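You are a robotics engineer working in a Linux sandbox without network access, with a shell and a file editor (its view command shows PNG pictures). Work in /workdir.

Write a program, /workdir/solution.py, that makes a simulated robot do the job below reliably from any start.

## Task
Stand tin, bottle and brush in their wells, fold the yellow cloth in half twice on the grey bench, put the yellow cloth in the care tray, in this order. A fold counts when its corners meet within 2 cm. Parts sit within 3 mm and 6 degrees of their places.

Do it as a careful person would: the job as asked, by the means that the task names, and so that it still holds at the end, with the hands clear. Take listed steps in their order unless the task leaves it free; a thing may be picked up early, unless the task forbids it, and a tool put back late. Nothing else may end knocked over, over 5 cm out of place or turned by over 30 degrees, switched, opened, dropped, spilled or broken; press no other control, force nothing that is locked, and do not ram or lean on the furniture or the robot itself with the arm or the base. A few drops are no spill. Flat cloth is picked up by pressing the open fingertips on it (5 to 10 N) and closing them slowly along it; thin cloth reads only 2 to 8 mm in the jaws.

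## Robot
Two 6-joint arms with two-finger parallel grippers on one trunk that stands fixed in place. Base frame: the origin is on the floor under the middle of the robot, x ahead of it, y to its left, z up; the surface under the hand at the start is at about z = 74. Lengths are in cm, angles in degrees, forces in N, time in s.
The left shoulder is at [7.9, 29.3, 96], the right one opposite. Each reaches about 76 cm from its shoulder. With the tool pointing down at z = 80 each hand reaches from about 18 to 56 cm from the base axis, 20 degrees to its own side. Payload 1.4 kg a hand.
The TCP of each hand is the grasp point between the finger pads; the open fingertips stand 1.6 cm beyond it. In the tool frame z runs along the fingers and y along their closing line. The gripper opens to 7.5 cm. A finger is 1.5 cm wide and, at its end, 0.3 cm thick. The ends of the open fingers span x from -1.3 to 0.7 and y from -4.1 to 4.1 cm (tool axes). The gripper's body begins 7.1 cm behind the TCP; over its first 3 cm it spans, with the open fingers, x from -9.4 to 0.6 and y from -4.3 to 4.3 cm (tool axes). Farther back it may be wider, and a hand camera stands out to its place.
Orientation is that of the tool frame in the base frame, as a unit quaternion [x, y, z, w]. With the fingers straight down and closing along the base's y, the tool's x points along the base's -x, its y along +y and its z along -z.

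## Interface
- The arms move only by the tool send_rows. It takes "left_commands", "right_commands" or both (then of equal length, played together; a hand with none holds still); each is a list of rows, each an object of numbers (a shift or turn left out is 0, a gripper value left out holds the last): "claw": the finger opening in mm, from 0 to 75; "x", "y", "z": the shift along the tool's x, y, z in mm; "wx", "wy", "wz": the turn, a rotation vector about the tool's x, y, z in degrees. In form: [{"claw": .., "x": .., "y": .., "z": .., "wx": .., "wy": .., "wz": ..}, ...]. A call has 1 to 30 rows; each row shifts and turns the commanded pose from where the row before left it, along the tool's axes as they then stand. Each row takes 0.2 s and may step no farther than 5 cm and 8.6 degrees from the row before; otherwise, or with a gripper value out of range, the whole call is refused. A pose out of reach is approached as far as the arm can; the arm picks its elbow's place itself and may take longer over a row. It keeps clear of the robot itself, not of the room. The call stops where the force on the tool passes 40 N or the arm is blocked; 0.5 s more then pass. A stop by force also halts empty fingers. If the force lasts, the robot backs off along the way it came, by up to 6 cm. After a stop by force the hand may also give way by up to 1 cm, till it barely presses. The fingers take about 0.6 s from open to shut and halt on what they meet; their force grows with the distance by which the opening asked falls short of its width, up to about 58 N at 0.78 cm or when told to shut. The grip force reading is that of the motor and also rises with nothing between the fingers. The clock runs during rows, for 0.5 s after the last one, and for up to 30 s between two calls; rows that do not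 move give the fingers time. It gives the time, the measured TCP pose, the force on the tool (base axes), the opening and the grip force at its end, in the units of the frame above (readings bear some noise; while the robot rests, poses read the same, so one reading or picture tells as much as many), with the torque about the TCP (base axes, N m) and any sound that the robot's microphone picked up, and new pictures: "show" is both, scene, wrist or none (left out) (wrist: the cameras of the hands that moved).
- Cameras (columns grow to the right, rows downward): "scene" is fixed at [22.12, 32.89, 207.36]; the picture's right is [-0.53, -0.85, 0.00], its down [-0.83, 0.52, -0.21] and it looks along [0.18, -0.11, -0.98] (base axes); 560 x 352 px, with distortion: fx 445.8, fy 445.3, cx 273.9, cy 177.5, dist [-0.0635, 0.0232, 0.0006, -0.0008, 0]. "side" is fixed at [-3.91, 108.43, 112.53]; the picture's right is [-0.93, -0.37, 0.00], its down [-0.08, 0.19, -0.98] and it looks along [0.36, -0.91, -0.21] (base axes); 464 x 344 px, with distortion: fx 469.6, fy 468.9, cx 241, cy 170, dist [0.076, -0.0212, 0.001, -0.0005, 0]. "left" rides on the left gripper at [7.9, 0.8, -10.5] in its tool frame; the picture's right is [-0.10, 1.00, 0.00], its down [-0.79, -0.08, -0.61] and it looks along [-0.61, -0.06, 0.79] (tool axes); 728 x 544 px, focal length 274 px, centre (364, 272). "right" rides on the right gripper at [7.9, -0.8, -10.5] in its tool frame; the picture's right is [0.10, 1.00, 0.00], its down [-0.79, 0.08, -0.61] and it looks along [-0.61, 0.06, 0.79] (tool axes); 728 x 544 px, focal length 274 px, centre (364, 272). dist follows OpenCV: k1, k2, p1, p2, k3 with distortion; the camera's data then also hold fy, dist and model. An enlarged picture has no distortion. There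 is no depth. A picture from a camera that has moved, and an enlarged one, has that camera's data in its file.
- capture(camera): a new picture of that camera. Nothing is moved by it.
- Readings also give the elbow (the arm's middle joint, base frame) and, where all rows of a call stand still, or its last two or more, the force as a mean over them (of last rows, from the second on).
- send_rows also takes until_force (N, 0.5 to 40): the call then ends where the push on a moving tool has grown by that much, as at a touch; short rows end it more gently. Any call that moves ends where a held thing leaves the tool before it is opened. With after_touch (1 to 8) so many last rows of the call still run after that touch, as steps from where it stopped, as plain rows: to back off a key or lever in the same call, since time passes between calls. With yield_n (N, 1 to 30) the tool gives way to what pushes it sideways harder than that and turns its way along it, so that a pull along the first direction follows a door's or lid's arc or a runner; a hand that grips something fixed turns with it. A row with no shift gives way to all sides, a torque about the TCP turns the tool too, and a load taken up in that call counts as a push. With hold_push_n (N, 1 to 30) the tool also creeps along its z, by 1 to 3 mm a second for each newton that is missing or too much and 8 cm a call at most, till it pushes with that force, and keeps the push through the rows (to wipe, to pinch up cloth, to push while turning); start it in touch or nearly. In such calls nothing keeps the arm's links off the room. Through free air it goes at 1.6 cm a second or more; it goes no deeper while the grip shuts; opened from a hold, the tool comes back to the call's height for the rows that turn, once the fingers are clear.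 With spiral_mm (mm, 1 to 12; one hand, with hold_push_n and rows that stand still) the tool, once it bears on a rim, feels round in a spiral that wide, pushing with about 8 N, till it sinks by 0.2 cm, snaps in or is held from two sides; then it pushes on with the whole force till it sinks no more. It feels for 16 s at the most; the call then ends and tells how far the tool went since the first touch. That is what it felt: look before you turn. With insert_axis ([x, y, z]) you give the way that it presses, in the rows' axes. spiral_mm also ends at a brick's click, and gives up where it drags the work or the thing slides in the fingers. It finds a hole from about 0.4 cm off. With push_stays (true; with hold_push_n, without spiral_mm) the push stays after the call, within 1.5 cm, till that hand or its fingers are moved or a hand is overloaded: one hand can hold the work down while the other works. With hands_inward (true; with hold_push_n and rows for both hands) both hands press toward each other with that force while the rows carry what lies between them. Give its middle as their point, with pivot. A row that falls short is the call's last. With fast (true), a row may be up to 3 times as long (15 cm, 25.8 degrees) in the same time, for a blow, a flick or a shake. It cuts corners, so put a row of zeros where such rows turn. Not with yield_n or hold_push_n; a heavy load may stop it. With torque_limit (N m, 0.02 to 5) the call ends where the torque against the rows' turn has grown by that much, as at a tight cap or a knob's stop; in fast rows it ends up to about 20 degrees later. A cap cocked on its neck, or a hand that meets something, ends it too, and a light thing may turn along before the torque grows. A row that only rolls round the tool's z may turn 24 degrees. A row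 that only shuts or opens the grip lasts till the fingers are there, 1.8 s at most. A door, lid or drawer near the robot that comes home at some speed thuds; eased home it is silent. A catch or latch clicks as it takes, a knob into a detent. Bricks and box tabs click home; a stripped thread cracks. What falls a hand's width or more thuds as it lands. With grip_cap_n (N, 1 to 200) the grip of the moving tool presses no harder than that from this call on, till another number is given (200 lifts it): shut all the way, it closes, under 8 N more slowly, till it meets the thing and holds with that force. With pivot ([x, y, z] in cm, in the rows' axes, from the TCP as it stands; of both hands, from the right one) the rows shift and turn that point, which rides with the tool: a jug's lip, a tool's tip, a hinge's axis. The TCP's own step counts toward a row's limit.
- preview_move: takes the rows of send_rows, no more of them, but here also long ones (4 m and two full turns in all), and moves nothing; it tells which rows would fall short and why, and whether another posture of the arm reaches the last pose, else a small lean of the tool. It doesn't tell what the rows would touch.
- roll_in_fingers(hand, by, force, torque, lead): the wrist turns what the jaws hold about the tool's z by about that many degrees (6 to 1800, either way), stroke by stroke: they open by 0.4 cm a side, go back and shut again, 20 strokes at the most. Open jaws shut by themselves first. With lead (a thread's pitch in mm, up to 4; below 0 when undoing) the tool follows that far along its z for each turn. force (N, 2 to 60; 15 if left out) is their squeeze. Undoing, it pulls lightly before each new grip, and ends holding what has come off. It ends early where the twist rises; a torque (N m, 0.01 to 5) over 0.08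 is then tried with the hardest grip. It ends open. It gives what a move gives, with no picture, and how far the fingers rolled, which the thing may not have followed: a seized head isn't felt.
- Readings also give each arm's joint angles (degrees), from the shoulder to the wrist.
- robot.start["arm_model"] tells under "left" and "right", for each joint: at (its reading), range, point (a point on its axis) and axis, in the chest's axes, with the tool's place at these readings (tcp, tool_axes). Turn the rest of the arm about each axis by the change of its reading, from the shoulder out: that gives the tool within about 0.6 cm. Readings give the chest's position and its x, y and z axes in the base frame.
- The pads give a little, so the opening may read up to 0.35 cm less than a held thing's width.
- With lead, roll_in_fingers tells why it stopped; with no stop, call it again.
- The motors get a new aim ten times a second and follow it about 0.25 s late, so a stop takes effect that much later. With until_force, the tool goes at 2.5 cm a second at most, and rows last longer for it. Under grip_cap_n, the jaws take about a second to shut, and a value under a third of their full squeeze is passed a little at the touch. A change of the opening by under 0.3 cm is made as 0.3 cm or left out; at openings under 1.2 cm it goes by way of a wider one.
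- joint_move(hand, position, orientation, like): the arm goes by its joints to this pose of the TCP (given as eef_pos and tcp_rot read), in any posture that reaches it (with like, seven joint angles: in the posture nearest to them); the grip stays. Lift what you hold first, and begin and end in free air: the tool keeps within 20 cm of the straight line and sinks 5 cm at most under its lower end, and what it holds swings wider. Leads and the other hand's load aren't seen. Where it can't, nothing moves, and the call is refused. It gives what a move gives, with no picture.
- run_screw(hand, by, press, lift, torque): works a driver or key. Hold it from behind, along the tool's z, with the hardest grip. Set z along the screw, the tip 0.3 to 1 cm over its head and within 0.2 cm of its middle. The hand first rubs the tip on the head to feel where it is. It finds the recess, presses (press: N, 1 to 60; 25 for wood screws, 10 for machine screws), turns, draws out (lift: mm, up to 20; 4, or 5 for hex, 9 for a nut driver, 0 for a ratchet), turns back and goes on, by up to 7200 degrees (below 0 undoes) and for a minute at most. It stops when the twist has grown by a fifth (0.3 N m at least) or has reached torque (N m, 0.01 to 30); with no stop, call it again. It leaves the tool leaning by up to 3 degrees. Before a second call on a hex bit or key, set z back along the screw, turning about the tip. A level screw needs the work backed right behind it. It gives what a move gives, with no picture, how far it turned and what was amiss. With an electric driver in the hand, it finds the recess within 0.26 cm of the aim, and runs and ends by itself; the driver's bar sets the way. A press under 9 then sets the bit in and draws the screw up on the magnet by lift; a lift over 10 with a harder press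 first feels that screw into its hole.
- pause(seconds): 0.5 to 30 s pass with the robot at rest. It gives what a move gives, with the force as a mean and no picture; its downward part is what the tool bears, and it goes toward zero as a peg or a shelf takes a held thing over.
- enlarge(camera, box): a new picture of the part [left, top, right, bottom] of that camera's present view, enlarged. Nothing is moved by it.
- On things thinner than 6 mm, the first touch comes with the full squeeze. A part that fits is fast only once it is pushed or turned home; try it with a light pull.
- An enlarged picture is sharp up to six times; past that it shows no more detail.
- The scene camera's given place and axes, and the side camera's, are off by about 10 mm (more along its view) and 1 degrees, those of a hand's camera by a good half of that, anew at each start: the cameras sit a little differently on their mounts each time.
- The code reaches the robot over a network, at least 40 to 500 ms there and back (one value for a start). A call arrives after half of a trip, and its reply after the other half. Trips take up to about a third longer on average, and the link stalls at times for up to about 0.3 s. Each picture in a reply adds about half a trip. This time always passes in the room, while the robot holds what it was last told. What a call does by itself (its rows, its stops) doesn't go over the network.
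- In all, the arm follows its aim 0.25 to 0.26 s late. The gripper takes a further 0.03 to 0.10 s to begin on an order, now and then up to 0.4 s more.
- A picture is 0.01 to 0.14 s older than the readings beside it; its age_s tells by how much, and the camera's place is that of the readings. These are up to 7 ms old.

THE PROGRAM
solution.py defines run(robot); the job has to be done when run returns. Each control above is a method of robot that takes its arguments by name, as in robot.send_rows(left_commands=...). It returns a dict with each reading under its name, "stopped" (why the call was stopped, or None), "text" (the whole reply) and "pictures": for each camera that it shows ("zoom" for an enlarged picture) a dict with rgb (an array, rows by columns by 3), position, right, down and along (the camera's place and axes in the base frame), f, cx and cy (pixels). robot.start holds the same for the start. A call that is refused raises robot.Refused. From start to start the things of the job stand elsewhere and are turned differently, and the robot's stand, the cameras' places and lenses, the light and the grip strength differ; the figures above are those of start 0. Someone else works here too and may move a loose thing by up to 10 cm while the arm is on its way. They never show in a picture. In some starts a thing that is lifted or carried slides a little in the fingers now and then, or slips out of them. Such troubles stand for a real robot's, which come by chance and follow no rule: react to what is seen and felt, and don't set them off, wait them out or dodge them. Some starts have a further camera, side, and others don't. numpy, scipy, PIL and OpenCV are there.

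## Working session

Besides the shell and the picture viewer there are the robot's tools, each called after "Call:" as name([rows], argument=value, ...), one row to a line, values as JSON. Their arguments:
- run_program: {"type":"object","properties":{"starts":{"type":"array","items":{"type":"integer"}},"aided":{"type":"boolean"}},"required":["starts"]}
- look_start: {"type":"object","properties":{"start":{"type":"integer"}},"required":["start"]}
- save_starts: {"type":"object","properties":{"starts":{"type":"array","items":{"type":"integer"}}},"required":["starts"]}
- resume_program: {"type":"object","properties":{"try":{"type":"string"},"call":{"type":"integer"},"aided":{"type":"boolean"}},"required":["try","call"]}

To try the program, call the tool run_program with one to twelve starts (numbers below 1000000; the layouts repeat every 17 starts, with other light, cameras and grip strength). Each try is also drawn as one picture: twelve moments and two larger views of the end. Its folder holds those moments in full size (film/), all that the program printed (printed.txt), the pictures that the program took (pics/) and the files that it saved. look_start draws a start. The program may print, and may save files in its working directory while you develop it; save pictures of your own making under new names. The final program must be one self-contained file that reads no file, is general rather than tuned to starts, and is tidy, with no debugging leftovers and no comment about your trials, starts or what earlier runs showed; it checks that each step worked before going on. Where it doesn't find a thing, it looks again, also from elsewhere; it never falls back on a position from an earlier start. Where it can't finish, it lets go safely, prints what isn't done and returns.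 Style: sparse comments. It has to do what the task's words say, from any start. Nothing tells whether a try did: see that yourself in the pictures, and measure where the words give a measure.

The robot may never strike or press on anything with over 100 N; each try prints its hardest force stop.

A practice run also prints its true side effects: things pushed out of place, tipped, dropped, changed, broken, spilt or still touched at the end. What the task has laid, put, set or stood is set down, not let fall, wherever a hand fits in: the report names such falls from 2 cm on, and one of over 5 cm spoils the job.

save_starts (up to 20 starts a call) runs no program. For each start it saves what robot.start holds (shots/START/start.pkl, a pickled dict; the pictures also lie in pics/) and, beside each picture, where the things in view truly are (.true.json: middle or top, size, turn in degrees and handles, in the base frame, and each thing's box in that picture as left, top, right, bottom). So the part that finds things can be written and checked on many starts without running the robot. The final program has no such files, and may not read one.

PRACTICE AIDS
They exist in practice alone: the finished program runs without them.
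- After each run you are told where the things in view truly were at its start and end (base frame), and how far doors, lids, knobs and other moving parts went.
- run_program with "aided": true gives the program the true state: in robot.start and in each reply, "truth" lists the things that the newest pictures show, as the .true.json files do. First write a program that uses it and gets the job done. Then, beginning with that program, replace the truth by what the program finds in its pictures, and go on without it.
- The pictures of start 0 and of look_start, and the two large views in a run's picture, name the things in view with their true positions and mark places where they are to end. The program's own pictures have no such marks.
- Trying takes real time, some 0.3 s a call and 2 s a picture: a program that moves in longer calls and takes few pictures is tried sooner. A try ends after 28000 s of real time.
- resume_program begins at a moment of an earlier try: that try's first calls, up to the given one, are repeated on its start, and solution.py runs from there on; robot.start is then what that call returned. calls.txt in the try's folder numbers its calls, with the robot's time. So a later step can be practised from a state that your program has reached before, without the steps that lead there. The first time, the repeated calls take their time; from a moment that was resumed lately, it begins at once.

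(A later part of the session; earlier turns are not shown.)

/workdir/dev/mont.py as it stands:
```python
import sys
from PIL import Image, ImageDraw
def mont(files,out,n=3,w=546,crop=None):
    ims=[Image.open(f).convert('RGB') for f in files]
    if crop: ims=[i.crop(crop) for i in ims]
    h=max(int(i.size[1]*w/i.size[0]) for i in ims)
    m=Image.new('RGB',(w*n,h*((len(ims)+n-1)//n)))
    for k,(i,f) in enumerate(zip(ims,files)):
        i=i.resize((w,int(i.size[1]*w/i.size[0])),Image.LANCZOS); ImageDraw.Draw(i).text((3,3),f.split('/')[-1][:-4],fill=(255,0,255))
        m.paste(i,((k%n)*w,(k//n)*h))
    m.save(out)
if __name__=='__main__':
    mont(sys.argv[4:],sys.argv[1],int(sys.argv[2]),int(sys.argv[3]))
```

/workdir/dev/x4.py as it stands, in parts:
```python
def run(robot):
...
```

View /workdir/t.png

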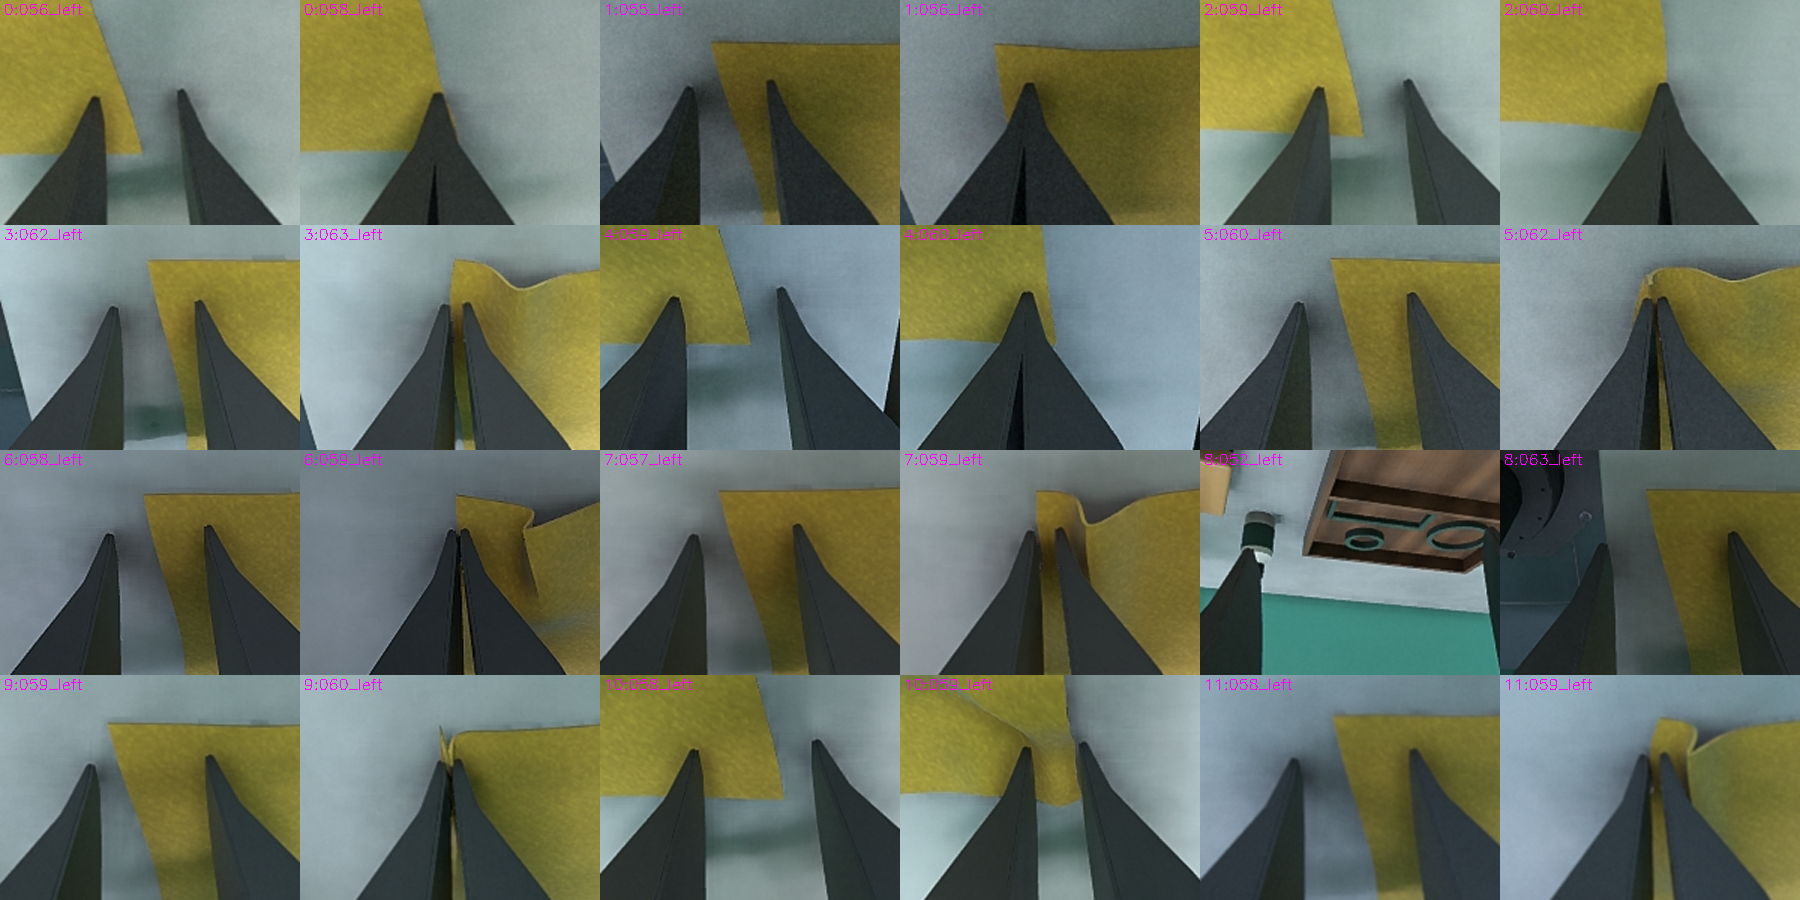

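```bash
cd /workdir && python - <<'EOF'
import glob,cv2,numpy as np
ims=[]
for s in range(12):
    L=sorted(glob.glob(f'runs/011_start{s}/pics/*_left.png')); sc=sorted(glob.glob(f'runs/011_start{s}/pics/*_scene.png'))[-1]
    f=[g for g in sorted(glob.glob(f'runs/011_start{s}/pics/*_right.png')) if g>sc]
    for g in f[:3]:
        im=cv2.resize(cv2.imread(g)[190:340,264:464],(210,158),interpolation=cv2.INTER_CUBIC); cv2.putText(im,f'{s}',(3,14),0,0.5,(255,0,255),1); ims.append(im)
cv2.imwrite('t.png',np.vstack([np.hstack(ims[i:i+9]) for i in range(0,36,9)]))
EOF
for s in 0 1 2 3 4 5 6 7 8 9 10 11; do grep -h '^tips.*right' runs/011_start$s/dbg.txt | head -2 | cut -c1-130| sed 's/\(\.[0-9][0-9]\)[0-9]*/\1/g' | tr '\n' ' '; echo; done
```

```text
tips down right [25.77 19.79 74.79 22.27 20.34 74.79] torque 0.10 off -0.02 tips shut right [25.25 20.62 74.81 24.76 20.7  74.81] w 0.19 moved 0.86 
tips down right [40.43  1.87 74.19 36.85  1.84 74.05] torque 0.05 off -0.09 tips shut right [39.42  2.1  74.18 38.94  2.1  74.15] w 0.18 moved 0.44 
tips down right [37.84  9.11 74.41 34.24  9.19 74.26] torque -0.05 off -0.20 tips shut right [37.7  10.06 74.38 37.32 10.07 74.36] w 0.08 moved 1.24 
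tips down right [43.55  1.71 74.52 39.37  1.35 74.5 ] torque 0.11 off 0.06 tips shut right [42.34  2.01 74.49 41.82  1.97 74.48] w 0.22 moved 0.72 
tips down right [37.91  7.7  74.31 33.72  7.59 74.3 ] torque 0.00 off -0.07 tips shut right [37.84  8.24 74.25 37.32  8.22 74.23] w 0.22 moved 1.71 
tips down right [43.72  0.71 74.16 39.53  0.71 74.03] torque 0.03 off 0.03 tips shut right [42.74  0.88 74.13 41.98  0.87 74.08] w 0.47 moved 0.77 
tips down right [45.16  8.76 74.69 41.12  7.59 74.52] torque -0.10 off -0.11 tips shut right [45.5  10.16 74.53 45.05 10.03 74.5 ] w 0.17 moved 2.46 
tips down right [45.51 -0.09 74.3  42.65 -0.85 74.3 ] torque 0.04 off 0.04 tips shut right [44.56 -0.26 74.29 44.27 -0.33 74.28] w 0.0 moved 0.41 
tips down right [39.87  2.84 74.15 36.84  2.52 74.15] torque 0.00 off -0.08 tips shut right [39.36  2.97 74.25 38.99  2.93 74.25] w 0.07 moved 0.76 
tips down right [33.56 -2.29 74.06 30.63 -1.81 73.91] torque -0.03 off -0.13 tips shut right [32.46 -1.99 74.47 31.93 -1.91 74.44] w 0.23 moved -0.05 
tips down right [30.28 12.15 74.34 27.46 13.13 74.18] torque -0.11 off -0.18 tips shut right [29.84 12.64 74.19 29.56 12.74 74.18] w 0.0 moved 0.58 
tips down right [43.9  -0.95 74.04 40.28 -1.08 74.05] torque 0.04 off -0.12 tips shut right [42.94 -0.85 74.01 42.44 -0.87 73.99] w 0.2 moved 0.48 
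```

View /workdir/t.png

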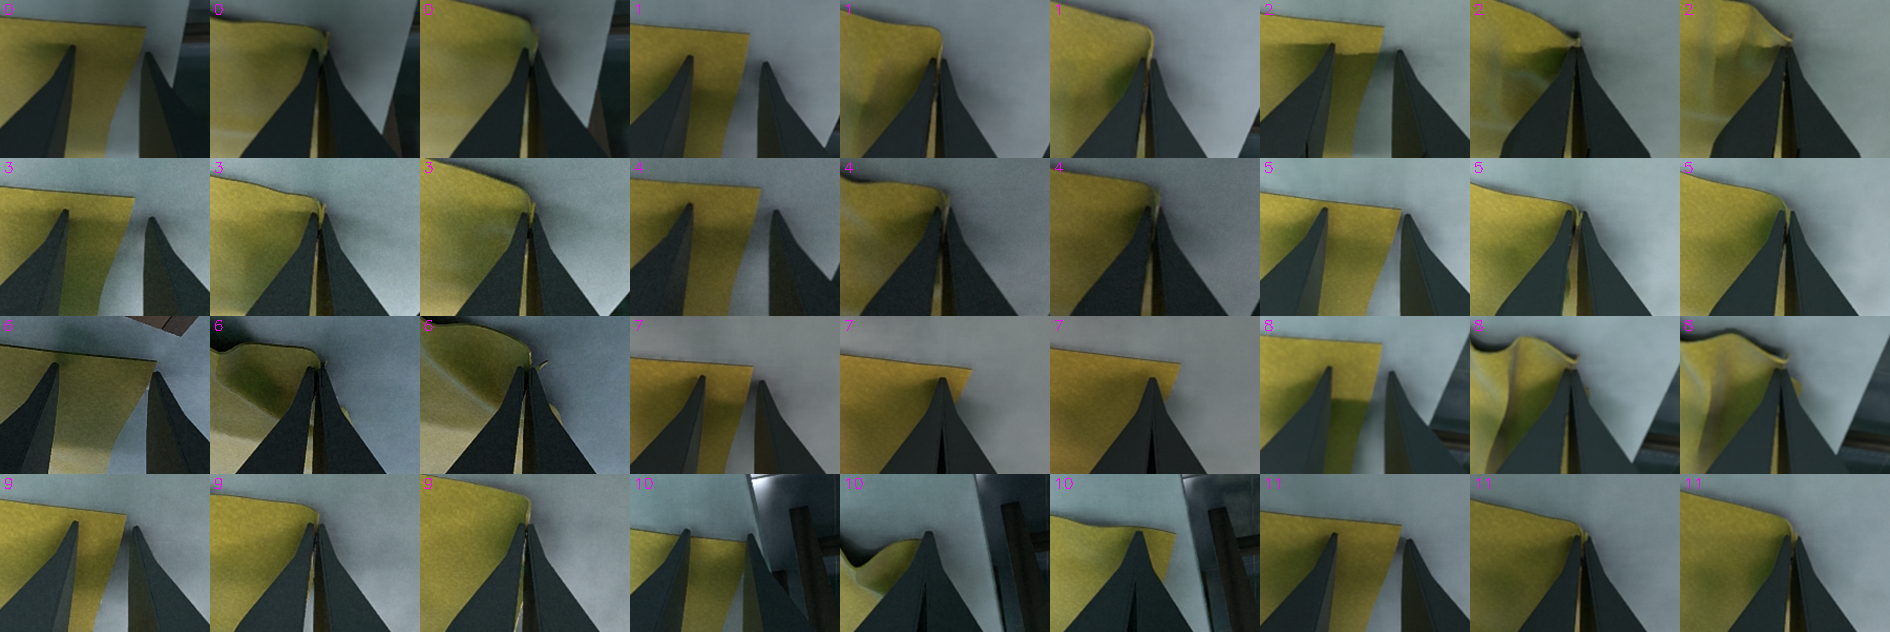

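```bash
cd /workdir && python - <<'EOF'
import glob,subprocess
f=sorted(glob.glob('runs/011_start5/pics/*.png')); z=[i for i,g in enumerate(f) if 'zoom' in g]
subprocess.run(['python','dev/mont.py','t.png','6','325']+f[z[1]:])
EOF
grep -h '^tips\|^laid\|^down\|^fold\|GAPS\|^lift\|^top' runs/011_start5/dbg.txt | cut -c1-170| sed 's/\(\.[0-9][0-9]\)[0-9]*/\1/g'
```

```text
tips down left [39.41 27.07 73.97 43.06 27.09 73.99] torque 0.02 off -0.04
tips shut left [42.24 27.13 73.98 42.72 27.13 73.98] w 0.18 moved 1.20
tips down right [43.72  0.71 74.16 39.53  0.71 74.03] torque 0.03 off 0.03
tips shut right [42.74  0.88 74.13 41.98  0.87 74.08] w 0.47 moved 0.77
lifted [0.18, 0.22]
down [53.73 29.94 76.6  50.34  1.45 76.   53.64 -0.06 74.1  56.13 29.53 74.1 ]
laid at [array([53.47, 28.38, 75.4 ]), array([50.62,  1.96, 75.64])]
fold1 [56.02 29.43 75.1  52.84  1.24 75.7  53.64 -0.06 74.1  56.03 29.93 74.1 ]
GAPS1 {'L': (2.4, 0.0, 1), 'R': (3.0, 0.15, 0), 'two': (2.6, 0.45, 1), 'four': (4.4, 0.55, 0.5)} [ 0.04  0.5   1.1  -0.89 -1.24  1.7 ] lower moved [ 0.05 -0.1 ]
tips down left [50.13 27.5  74.43 50.48 31.71 73.93] torque -0.09 off 0.08
tips shut left [50.3  27.89 74.2  50.41 28.97 74.09] w 0.79 moved 1.25
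lifted [0.18]
lift2 [56.32 28.53 74.8  52.84  1.64 75.7  53.74  0.44 74.1  55.73 29.74 75.2 ]
top2 [54.78 15.04 86.   52.94  1.64 75.7  53.74  0.44 74.1  54.49 16.04 87.2 ]
down2 [51.34  0.75 75.6  53.24  1.64 75.5  53.74  0.44 74.1  51.75  2.05 76.2 ]
laid at [array([47.3 ,  3.92, 75.85])]
fold2 [52.04  0.85 75.5  53.24  1.64 75.5  53.74  0.44 74.1  52.24  1.74 75.2 ]
GAPS2 (2.6, 0.45, 1) [-0.59 -1.16  1.5  -1.73 -0.27  1.5  -1.59 -1.18  1.2 ] max 2.3
fold2 [52.04  0.85 75.5  53.24  1.64 75.5  53.74  0.44 74.1  52.24  1.74 75.2 ]
tips down right [46.56 -0.24 74.06 47.02  5.63 74.66] torque -0.08 off 0.09
tips shut right [47.46  4.4  74.43 47.5   4.98 74.52] w 0.29 moved 2.13
lifted [0.29]
lift4 [52.15  2.45 78.7  52.95  2.94 77.4  55.04  1.64 74.3  52.85  3.54 78.4 ]
top4 [ 63.41  -9.49  94.1   63.31 -11.29  90.1   56.03  -4.17  75.1   64.02  -7.69  94.5 ]
GAPS4 (4.4, 0.55, 0.5) [ 6.5  2.   3.   4.2  3.5  0.7 -4.7 15.4  0.7  5.3  3.1  3.3] max 17.6
```

View /workdir/t.png

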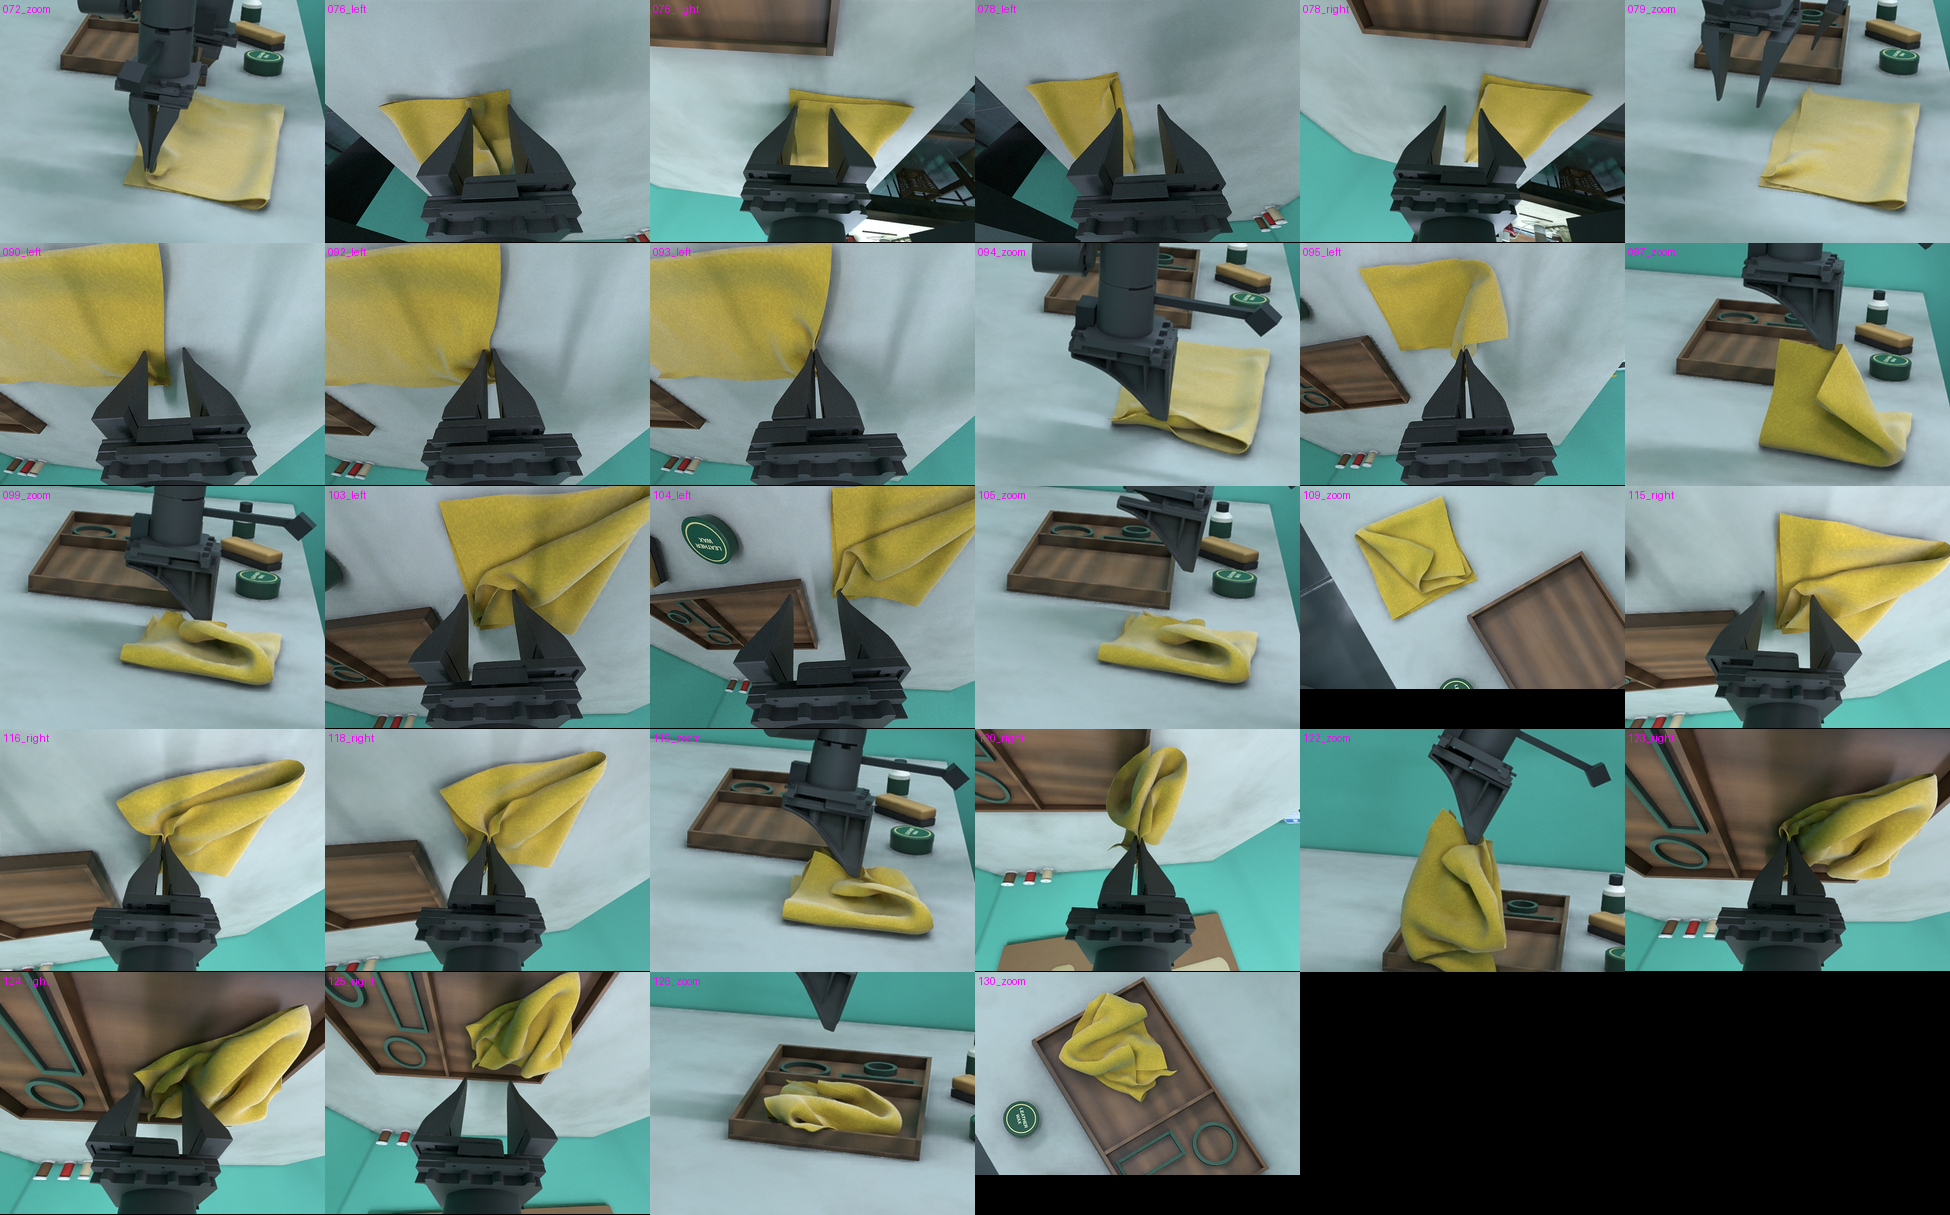

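```bash
cd /workdir; ls; ls dev src runs; wc -l src/*.py dev/*.py; cat src/a_geometry.py src/b_pictures.py
```

```text
dev
insp.py
m_left0.png
m_left1.png
m_right0.png
m_right1.png
m_scene0.png
m_scene1.png
pics
runs
shots
solution.py
src
start0
t.png
t2.png
dev:
IM.pkl
X.pkl
build.sh
cal.pkl
cal2.pkl
cl0.py
dbg.py
fit0.py
last.py
lib0.py
mont.py
obs0.pkl
pick.py
pnp0.py
t1.py
t10.py
t11.py
t12.py
t13.py
t14.py
t15.py
t2.py
t3.py
t4.py
t5.py
t6.py
t7.py
t8.py
t9.py
x1.py
x2.py
x3.py
x4.py

runs:
002_start0
003_start0
004_start0
005_start0
006_start0
007_start0
007_start11
007_start13
007_start2
007_start6
007_start9
008_start0
008_start4
008_start9
009_start0
009_start9
010_start0
010_start12
010_start2
010_start4
011_start0
011_start1
011_start10
011_start11
011_start2
011_start3
011_start4
011_start5
011_start6
011_start7
011_start8
011_start9

src:
a_geometry.py
b_pictures.py
c_tray.py
d_arm.py
e_rig.py
   97 src/a_geometry.py
  161 src/b_pictures.py
   68 src/c_tray.py
  190 src/d_arm.py
  142 src/e_rig.py
  111 dev/cl0.py
   48 dev/dbg.py
   83 dev/fit0.py
    4 dev/last.py
   84 dev/lib0.py
   13 dev/mont.py
   16 dev/pick.py
   21 dev/pnp0.py
    6 dev/t1.py
   20 dev/t10.py
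   43 dev/t11.py
   21 dev/t12.py
   13 dev/t13.py
   18 dev/t14.py
   10 dev/t15.py
   12 dev/t2.py
   16 dev/t3.py
   21 dev/t4.py
   26 dev/t5.py
   33 dev/t6.py
   11 dev/t7.py
    8 dev/t8.py
   37 dev/t9.py
   21 dev/x1.py
   30 dev/x2.py
   62 dev/x3.py
   12 dev/x4.py
 1458 total
"""Stands tin, bottle and brush in their wells, folds the cloth twice and lays it in the tray.

Lengths are in cm and angles in degrees. Poses are 4x4 matrices in a frame in which the bench is
level at BENCH. The cameras and the arms are calibrated against the tray while the program runs.
"""
import cv2
import numpy as np
from scipy.ndimage import map_coordinates
from scipy.optimize import least_squares
from scipy.spatial.transform import Rotation

BENCH = 74.0
UP = np.array([0.0, 0.0, 1.0])


class Unfinished(Exception):
    """A step could not be done."""


# ---------------------------------------------------------------- geometry

def turn(vector):
    return cv2.Rodrigues(np.radians(np.asarray(vector, float)))[0]


def turn_vector(matrix):
    return Rotation.from_matrix(matrix).as_rotvec(degrees=True)


def frame(rotation=np.eye(3), place=(0, 0, 0)):
    pose = np.eye(4)
    pose[:3, :3], pose[:3, 3] = rotation, place
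    return pose


def inverse(pose):
    return frame(pose[:3, :3].T, -pose[:3, :3].T @ pose[:3, 3])


def apply(pose, points):
    return np.asarray(points, float) @ pose[:3, :3].T + pose[:3, 3]


def about(pivot, change):
    """A turn by change[:3] about the pivot, then a shift by change[3:]."""
    rotation = turn(change[:3])
    return frame(rotation, pivot - rotation @ pivot + change[3:])


def change_of(pivot, pose):
    return np.r_[turn_vector(pose[:3, :3]), apply(pose, pivot) - pivot]


def shifted(pose, shift):
    return frame(place=shift) @ pose


def between(first, second, share):
    rotation = first[:3, :3] @ turn(share * turn_vector(first[:3, :3].T @ second[:3, :3]))
    return frame(rotation, first[:3, 3] + share * (second[:3, 3] - first[:3, 3]))


def flat(x, y, yaw=0.0, z=BENCH):
    return frame(turn([0, 0, yaw]), [x, y, z])


def pointing(place, yaw, lean=0.0):
    """A tool pose with the fingers down, leaning forward about their closing line."""
    return frame(turn([0, 0, yaw]) @ turn([0, -lean, 0]) @ np.diag([-1.0, 1.0, -1.0]), place)


def bearing(vector):
    return float(np.degrees(np.arctan2(vector[1], vector[0])))


def heading(angle):
    return np.array([np.cos(np.radians(angle)), np.sin(np.radians(angle))])


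def wrap(angle, period=360.0):
    return (angle + period / 2) % period - period / 2


def norm(vector):
    return float(np.linalg.norm(vector))


def unit(vectors):
    vectors = np.asarray(vectors, float)
    return vectors / np.maximum(np.linalg.norm(vectors, axis=-1, keepdims=True), 1e-9)


def nearest_rotation(matrix):
    left, _, right = np.linalg.svd(matrix)
    return left @ right


# ---------------------------------------------------------------- pictures

class View:
    """An undistorted picture, its colours scaled so that the bench is white, and its camera's pose."""

    def __init__(self, picture, pose):
        rgb = cv2.GaussianBlur(np.asarray(picture["rgb"], np.float32), (0, 0), 0.8)
        self.rgb = rgb / self.white(rgb)
        self.focal, self.centre = picture["f"], np.array([picture["cx"], picture["cy"]])
        self.size = np.array(rgb.shape[1::-1])
        self.pose = pose
        self.hidden = np.zeros(rgb.shape[:2], np.uint8)

    @staticmethod
    def white(rgb):
        pixels = rgb[::4, ::4].reshape(-1, 3)
        pale = pixels[pixels.min(1) > 0.68 * pixels.max(1)]
        if len(pale) < 50:
            return np.float32(np.percentile(pixels, 90))
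        level = pale.mean(1)
        return np.median(pale[level >= 0.7 * np.percentile(level, 97)], 0)

    def pixels(self, points, pose=None):
        """Where points lie in the picture; with a pose they are given in that frame."""
        to_camera = inverse(self.pose) if pose is None else inverse(self.pose) @ pose
        local = apply(to_camera, points)
        return local[..., :2] / np.maximum(local[..., 2:], 0.5) * self.focal + self.centre

    def on_level(self, pixels, z):
        pixels = np.asarray(pixels, float)
        rays = np.concatenate([(pixels - self.centre) / self.focal, np.ones(pixels.shape[:-1] + (1,))], -1)
        rays = rays @ self.pose[:3, :3].T
        return self.pose[:3, 3] + rays * (z - self.pose[2, 3]) / rays[..., 2:]

    def shows(self, pixels):
        inside = ((pixels > 1) & (pixels < self.size - 2)).all(-1)
        index = np.clip(np.rint(pixels), 0, self.size - 1).astype(int)
        return inside & (self.hidden[index[..., 1], index[..., 0]] == 0)

    def colours(self, pixels):
        where = [pixels[..., 1], pixels[..., 0]]
        return np.stack([map_coordinates(self.rgb[..., k], where, order=1, mode="nearest") for k in range(3)], -1)

    def hide(self, points, pose):
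        corners = np.clip(self.pixels(points, pose), -4000, 4000).astype(np.int32)
        cv2.fillConvexPoly(self.hidden, cv2.convexHull(corners), 1)


class Plan:
    """A view redrawn as seen from above; rows run along x and columns along y."""

    def __init__(self, view, low, high, z=BENCH, cell=0.2):
        self.low, self.cell = np.array(low, float), cell
        x, y = np.meshgrid(np.arange(low[0], high[0], cell), np.arange(low[1], high[1], cell), indexing="ij")
        self.places = np.stack([x, y], -1)
        pixels = view.pixels(np.stack([x, y, np.full_like(x, z)], -1))
        self.rgb, self.seen = view.colours(pixels), view.shows(pixels)

    def place(self, row, column):
        return self.low + self.cell * np.stack([row, column], -1)


def is_brown(rgb):
    red, green, blue = np.moveaxis(rgb, -1, 0)
    return (red > 1.17 * green) & (blue > 0.62 * green) & (green < 0.75)


def is_green(rgb):
    red, green, _ = np.moveaxis(rgb, -1, 0)
    return (green > 1.2 * red) & (green < 0.8)


def is_yellow(rgb):
    red, green, blue = np.moveaxis(rgb, -1, 0)
    return (blue < 0.62 * green) & (red > 0.95 * green) & (red < 1.42 * green) & (green > 0.25)


def edges(points, along, outward, contrast):
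    """Rows of edge points: place, direction, outward side, and how the colour rises outward."""
    parts = np.broadcast_arrays(*(np.asarray(a, float) for a in (points, along, outward, contrast)))
    return np.concatenate(parts, -1)


def find_edges(view, pose, model, reach):
    """Looks across each model edge for the nearest strong step in colour."""
    points, along, outward, contrast = np.split(model, 4, axis=1)
    pixels = view.pixels(points, pose)
    normal = unit(view.pixels(points + 0.01 * along, pose) - pixels)[:, ::-1] * [1, -1]
    normal *= np.sign(((view.pixels(points + 0.01 * outward, pose) - pixels) * normal).sum(1))[:, None]
    steps = np.arange(-reach - 0.5, reach + 0.6, 0.5)
    line = pixels[:, None] + normal[:, None] * steps[None, :, None]
    slope = np.gradient(view.colours(line), axis=1) * 2
    signed = np.einsum("nsc,nc->ns", slope, contrast)
    strength = np.where(contrast.any(1)[:, None], signed, np.linalg.norm(slope, axis=2) / 2)
    peak = (strength[:, 1:-1] >= strength[:, :-2]) & (strength[:, 1:-1] >= strength[:, 2:])
    merit = np.where(peak & view.shows(line)[:, 1:-1], strength[:, 1:-1], 0) / (1 + (steps[1:-1] / reach) ** 2)
    rows, best = np.arange(len(points)), merit.argmax(1) + 1
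    before, top, after = (strength[rows, best + k] for k in (-1, 0, 1))
    offset = steps[best] + np.clip(0.25 * (before - after) / np.minimum(before - 2 * top + after, -1e-9), -0.5, 0.5)
    seen = view.shows(pixels)
    return pixels + normal * offset[:, None], normal, seen & (merit.max(1) > 0) & (top > 0.015), seen


class Fit:
    """A model's pose, refined until its edges lie on those of the picture."""

    def __init__(self, view, guess, model_from, doubt, reaches, pivot=np.zeros(3)):
        """model_from(eye) gives the edges seen from that place in the model's frame. doubt is the
        guess's uncertainty, as a turn about the pivot and a shift, both in the model's frame."""
        change, prior = np.zeros(6), np.diag(1 / np.asarray(doubt, float) ** 2)
        for reach in reaches:
            pose = guess @ about(pivot, change)
            model = model_from(apply(inverse(pose), view.pose[:3, 3]))
            found, normal, usable, seen = find_edges(view, pose, model, reach)
            points, found, normal = model[usable, :3], found[usable], normal[usable]

            def misses(values):
                return ((view.pixels(points, guess @ about(pivot, values)) - found) * normal).sum(1)

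            for scale in (reach / 2, reach / 3, reach / 4, reach / 5):
                miss = misses(change)
                slopes = np.array([(misses(change + 1e-3 * axis) - miss) / 1e-3 for axis in np.eye(6)]).T
                weight = 1 / (1 + (miss / scale) ** 2) ** 2 / max(scale, 1.0) ** 2
                self.information = slopes.T @ (slopes * weight[:, None])
                change = change - np.linalg.solve(self.information + prior, slopes.T @ (miss * weight) + prior @ change)
        self.pose, self.change = guess @ about(pivot, change), change
        self.hits = int((np.abs(misses(change)) < 0.35 * reaches[-1]).sum())
        self.share = self.hits / max(int(seen.sum()), 1)


def circle(radius, count, middle=(0, 0)):
    normals = heading(np.arange(count) * 360 / count).T
    return normals * radius + middle, normals


def rectangle(half, spacing, middle=(0, 0)):
    points, normals = [], []
    for axis in (0, 1):
        run = np.linspace(-1, 1, int(2 * half[1 - axis] / spacing) + 2)[1:-1] * half[1 - axis]
        for sign in (-1, 1):
            normal = sign * np.eye(2)[axis]
            points.append(normal * half[axis] + run[:, None] * np.eye(2)[1 - axis] + middle)
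            normals.append(np.tile(normal, (len(run), 1)))
    return np.concatenate(points), np.concatenate(normals)


def level_edges(shape, z, contrast):
    points, normals = shape
    zero = np.zeros(len(points))
    return edges(np.c_[points, zero + z], np.c_[-normals[:, 1], normals[:, 0], zero], np.c_[normals, zero], contrast)


def faces(shape, eye):
    return ((eye[:2] - shape[0]) * shape[1]).sum(1) > 0


def wall_outline(shape, foot, top, eye, contrast):
    """An upright wall's outline: its foot where it faces the eye, else its top."""
    return level_edges(shape, np.where(faces(shape, eye), foot, top), contrast)
```

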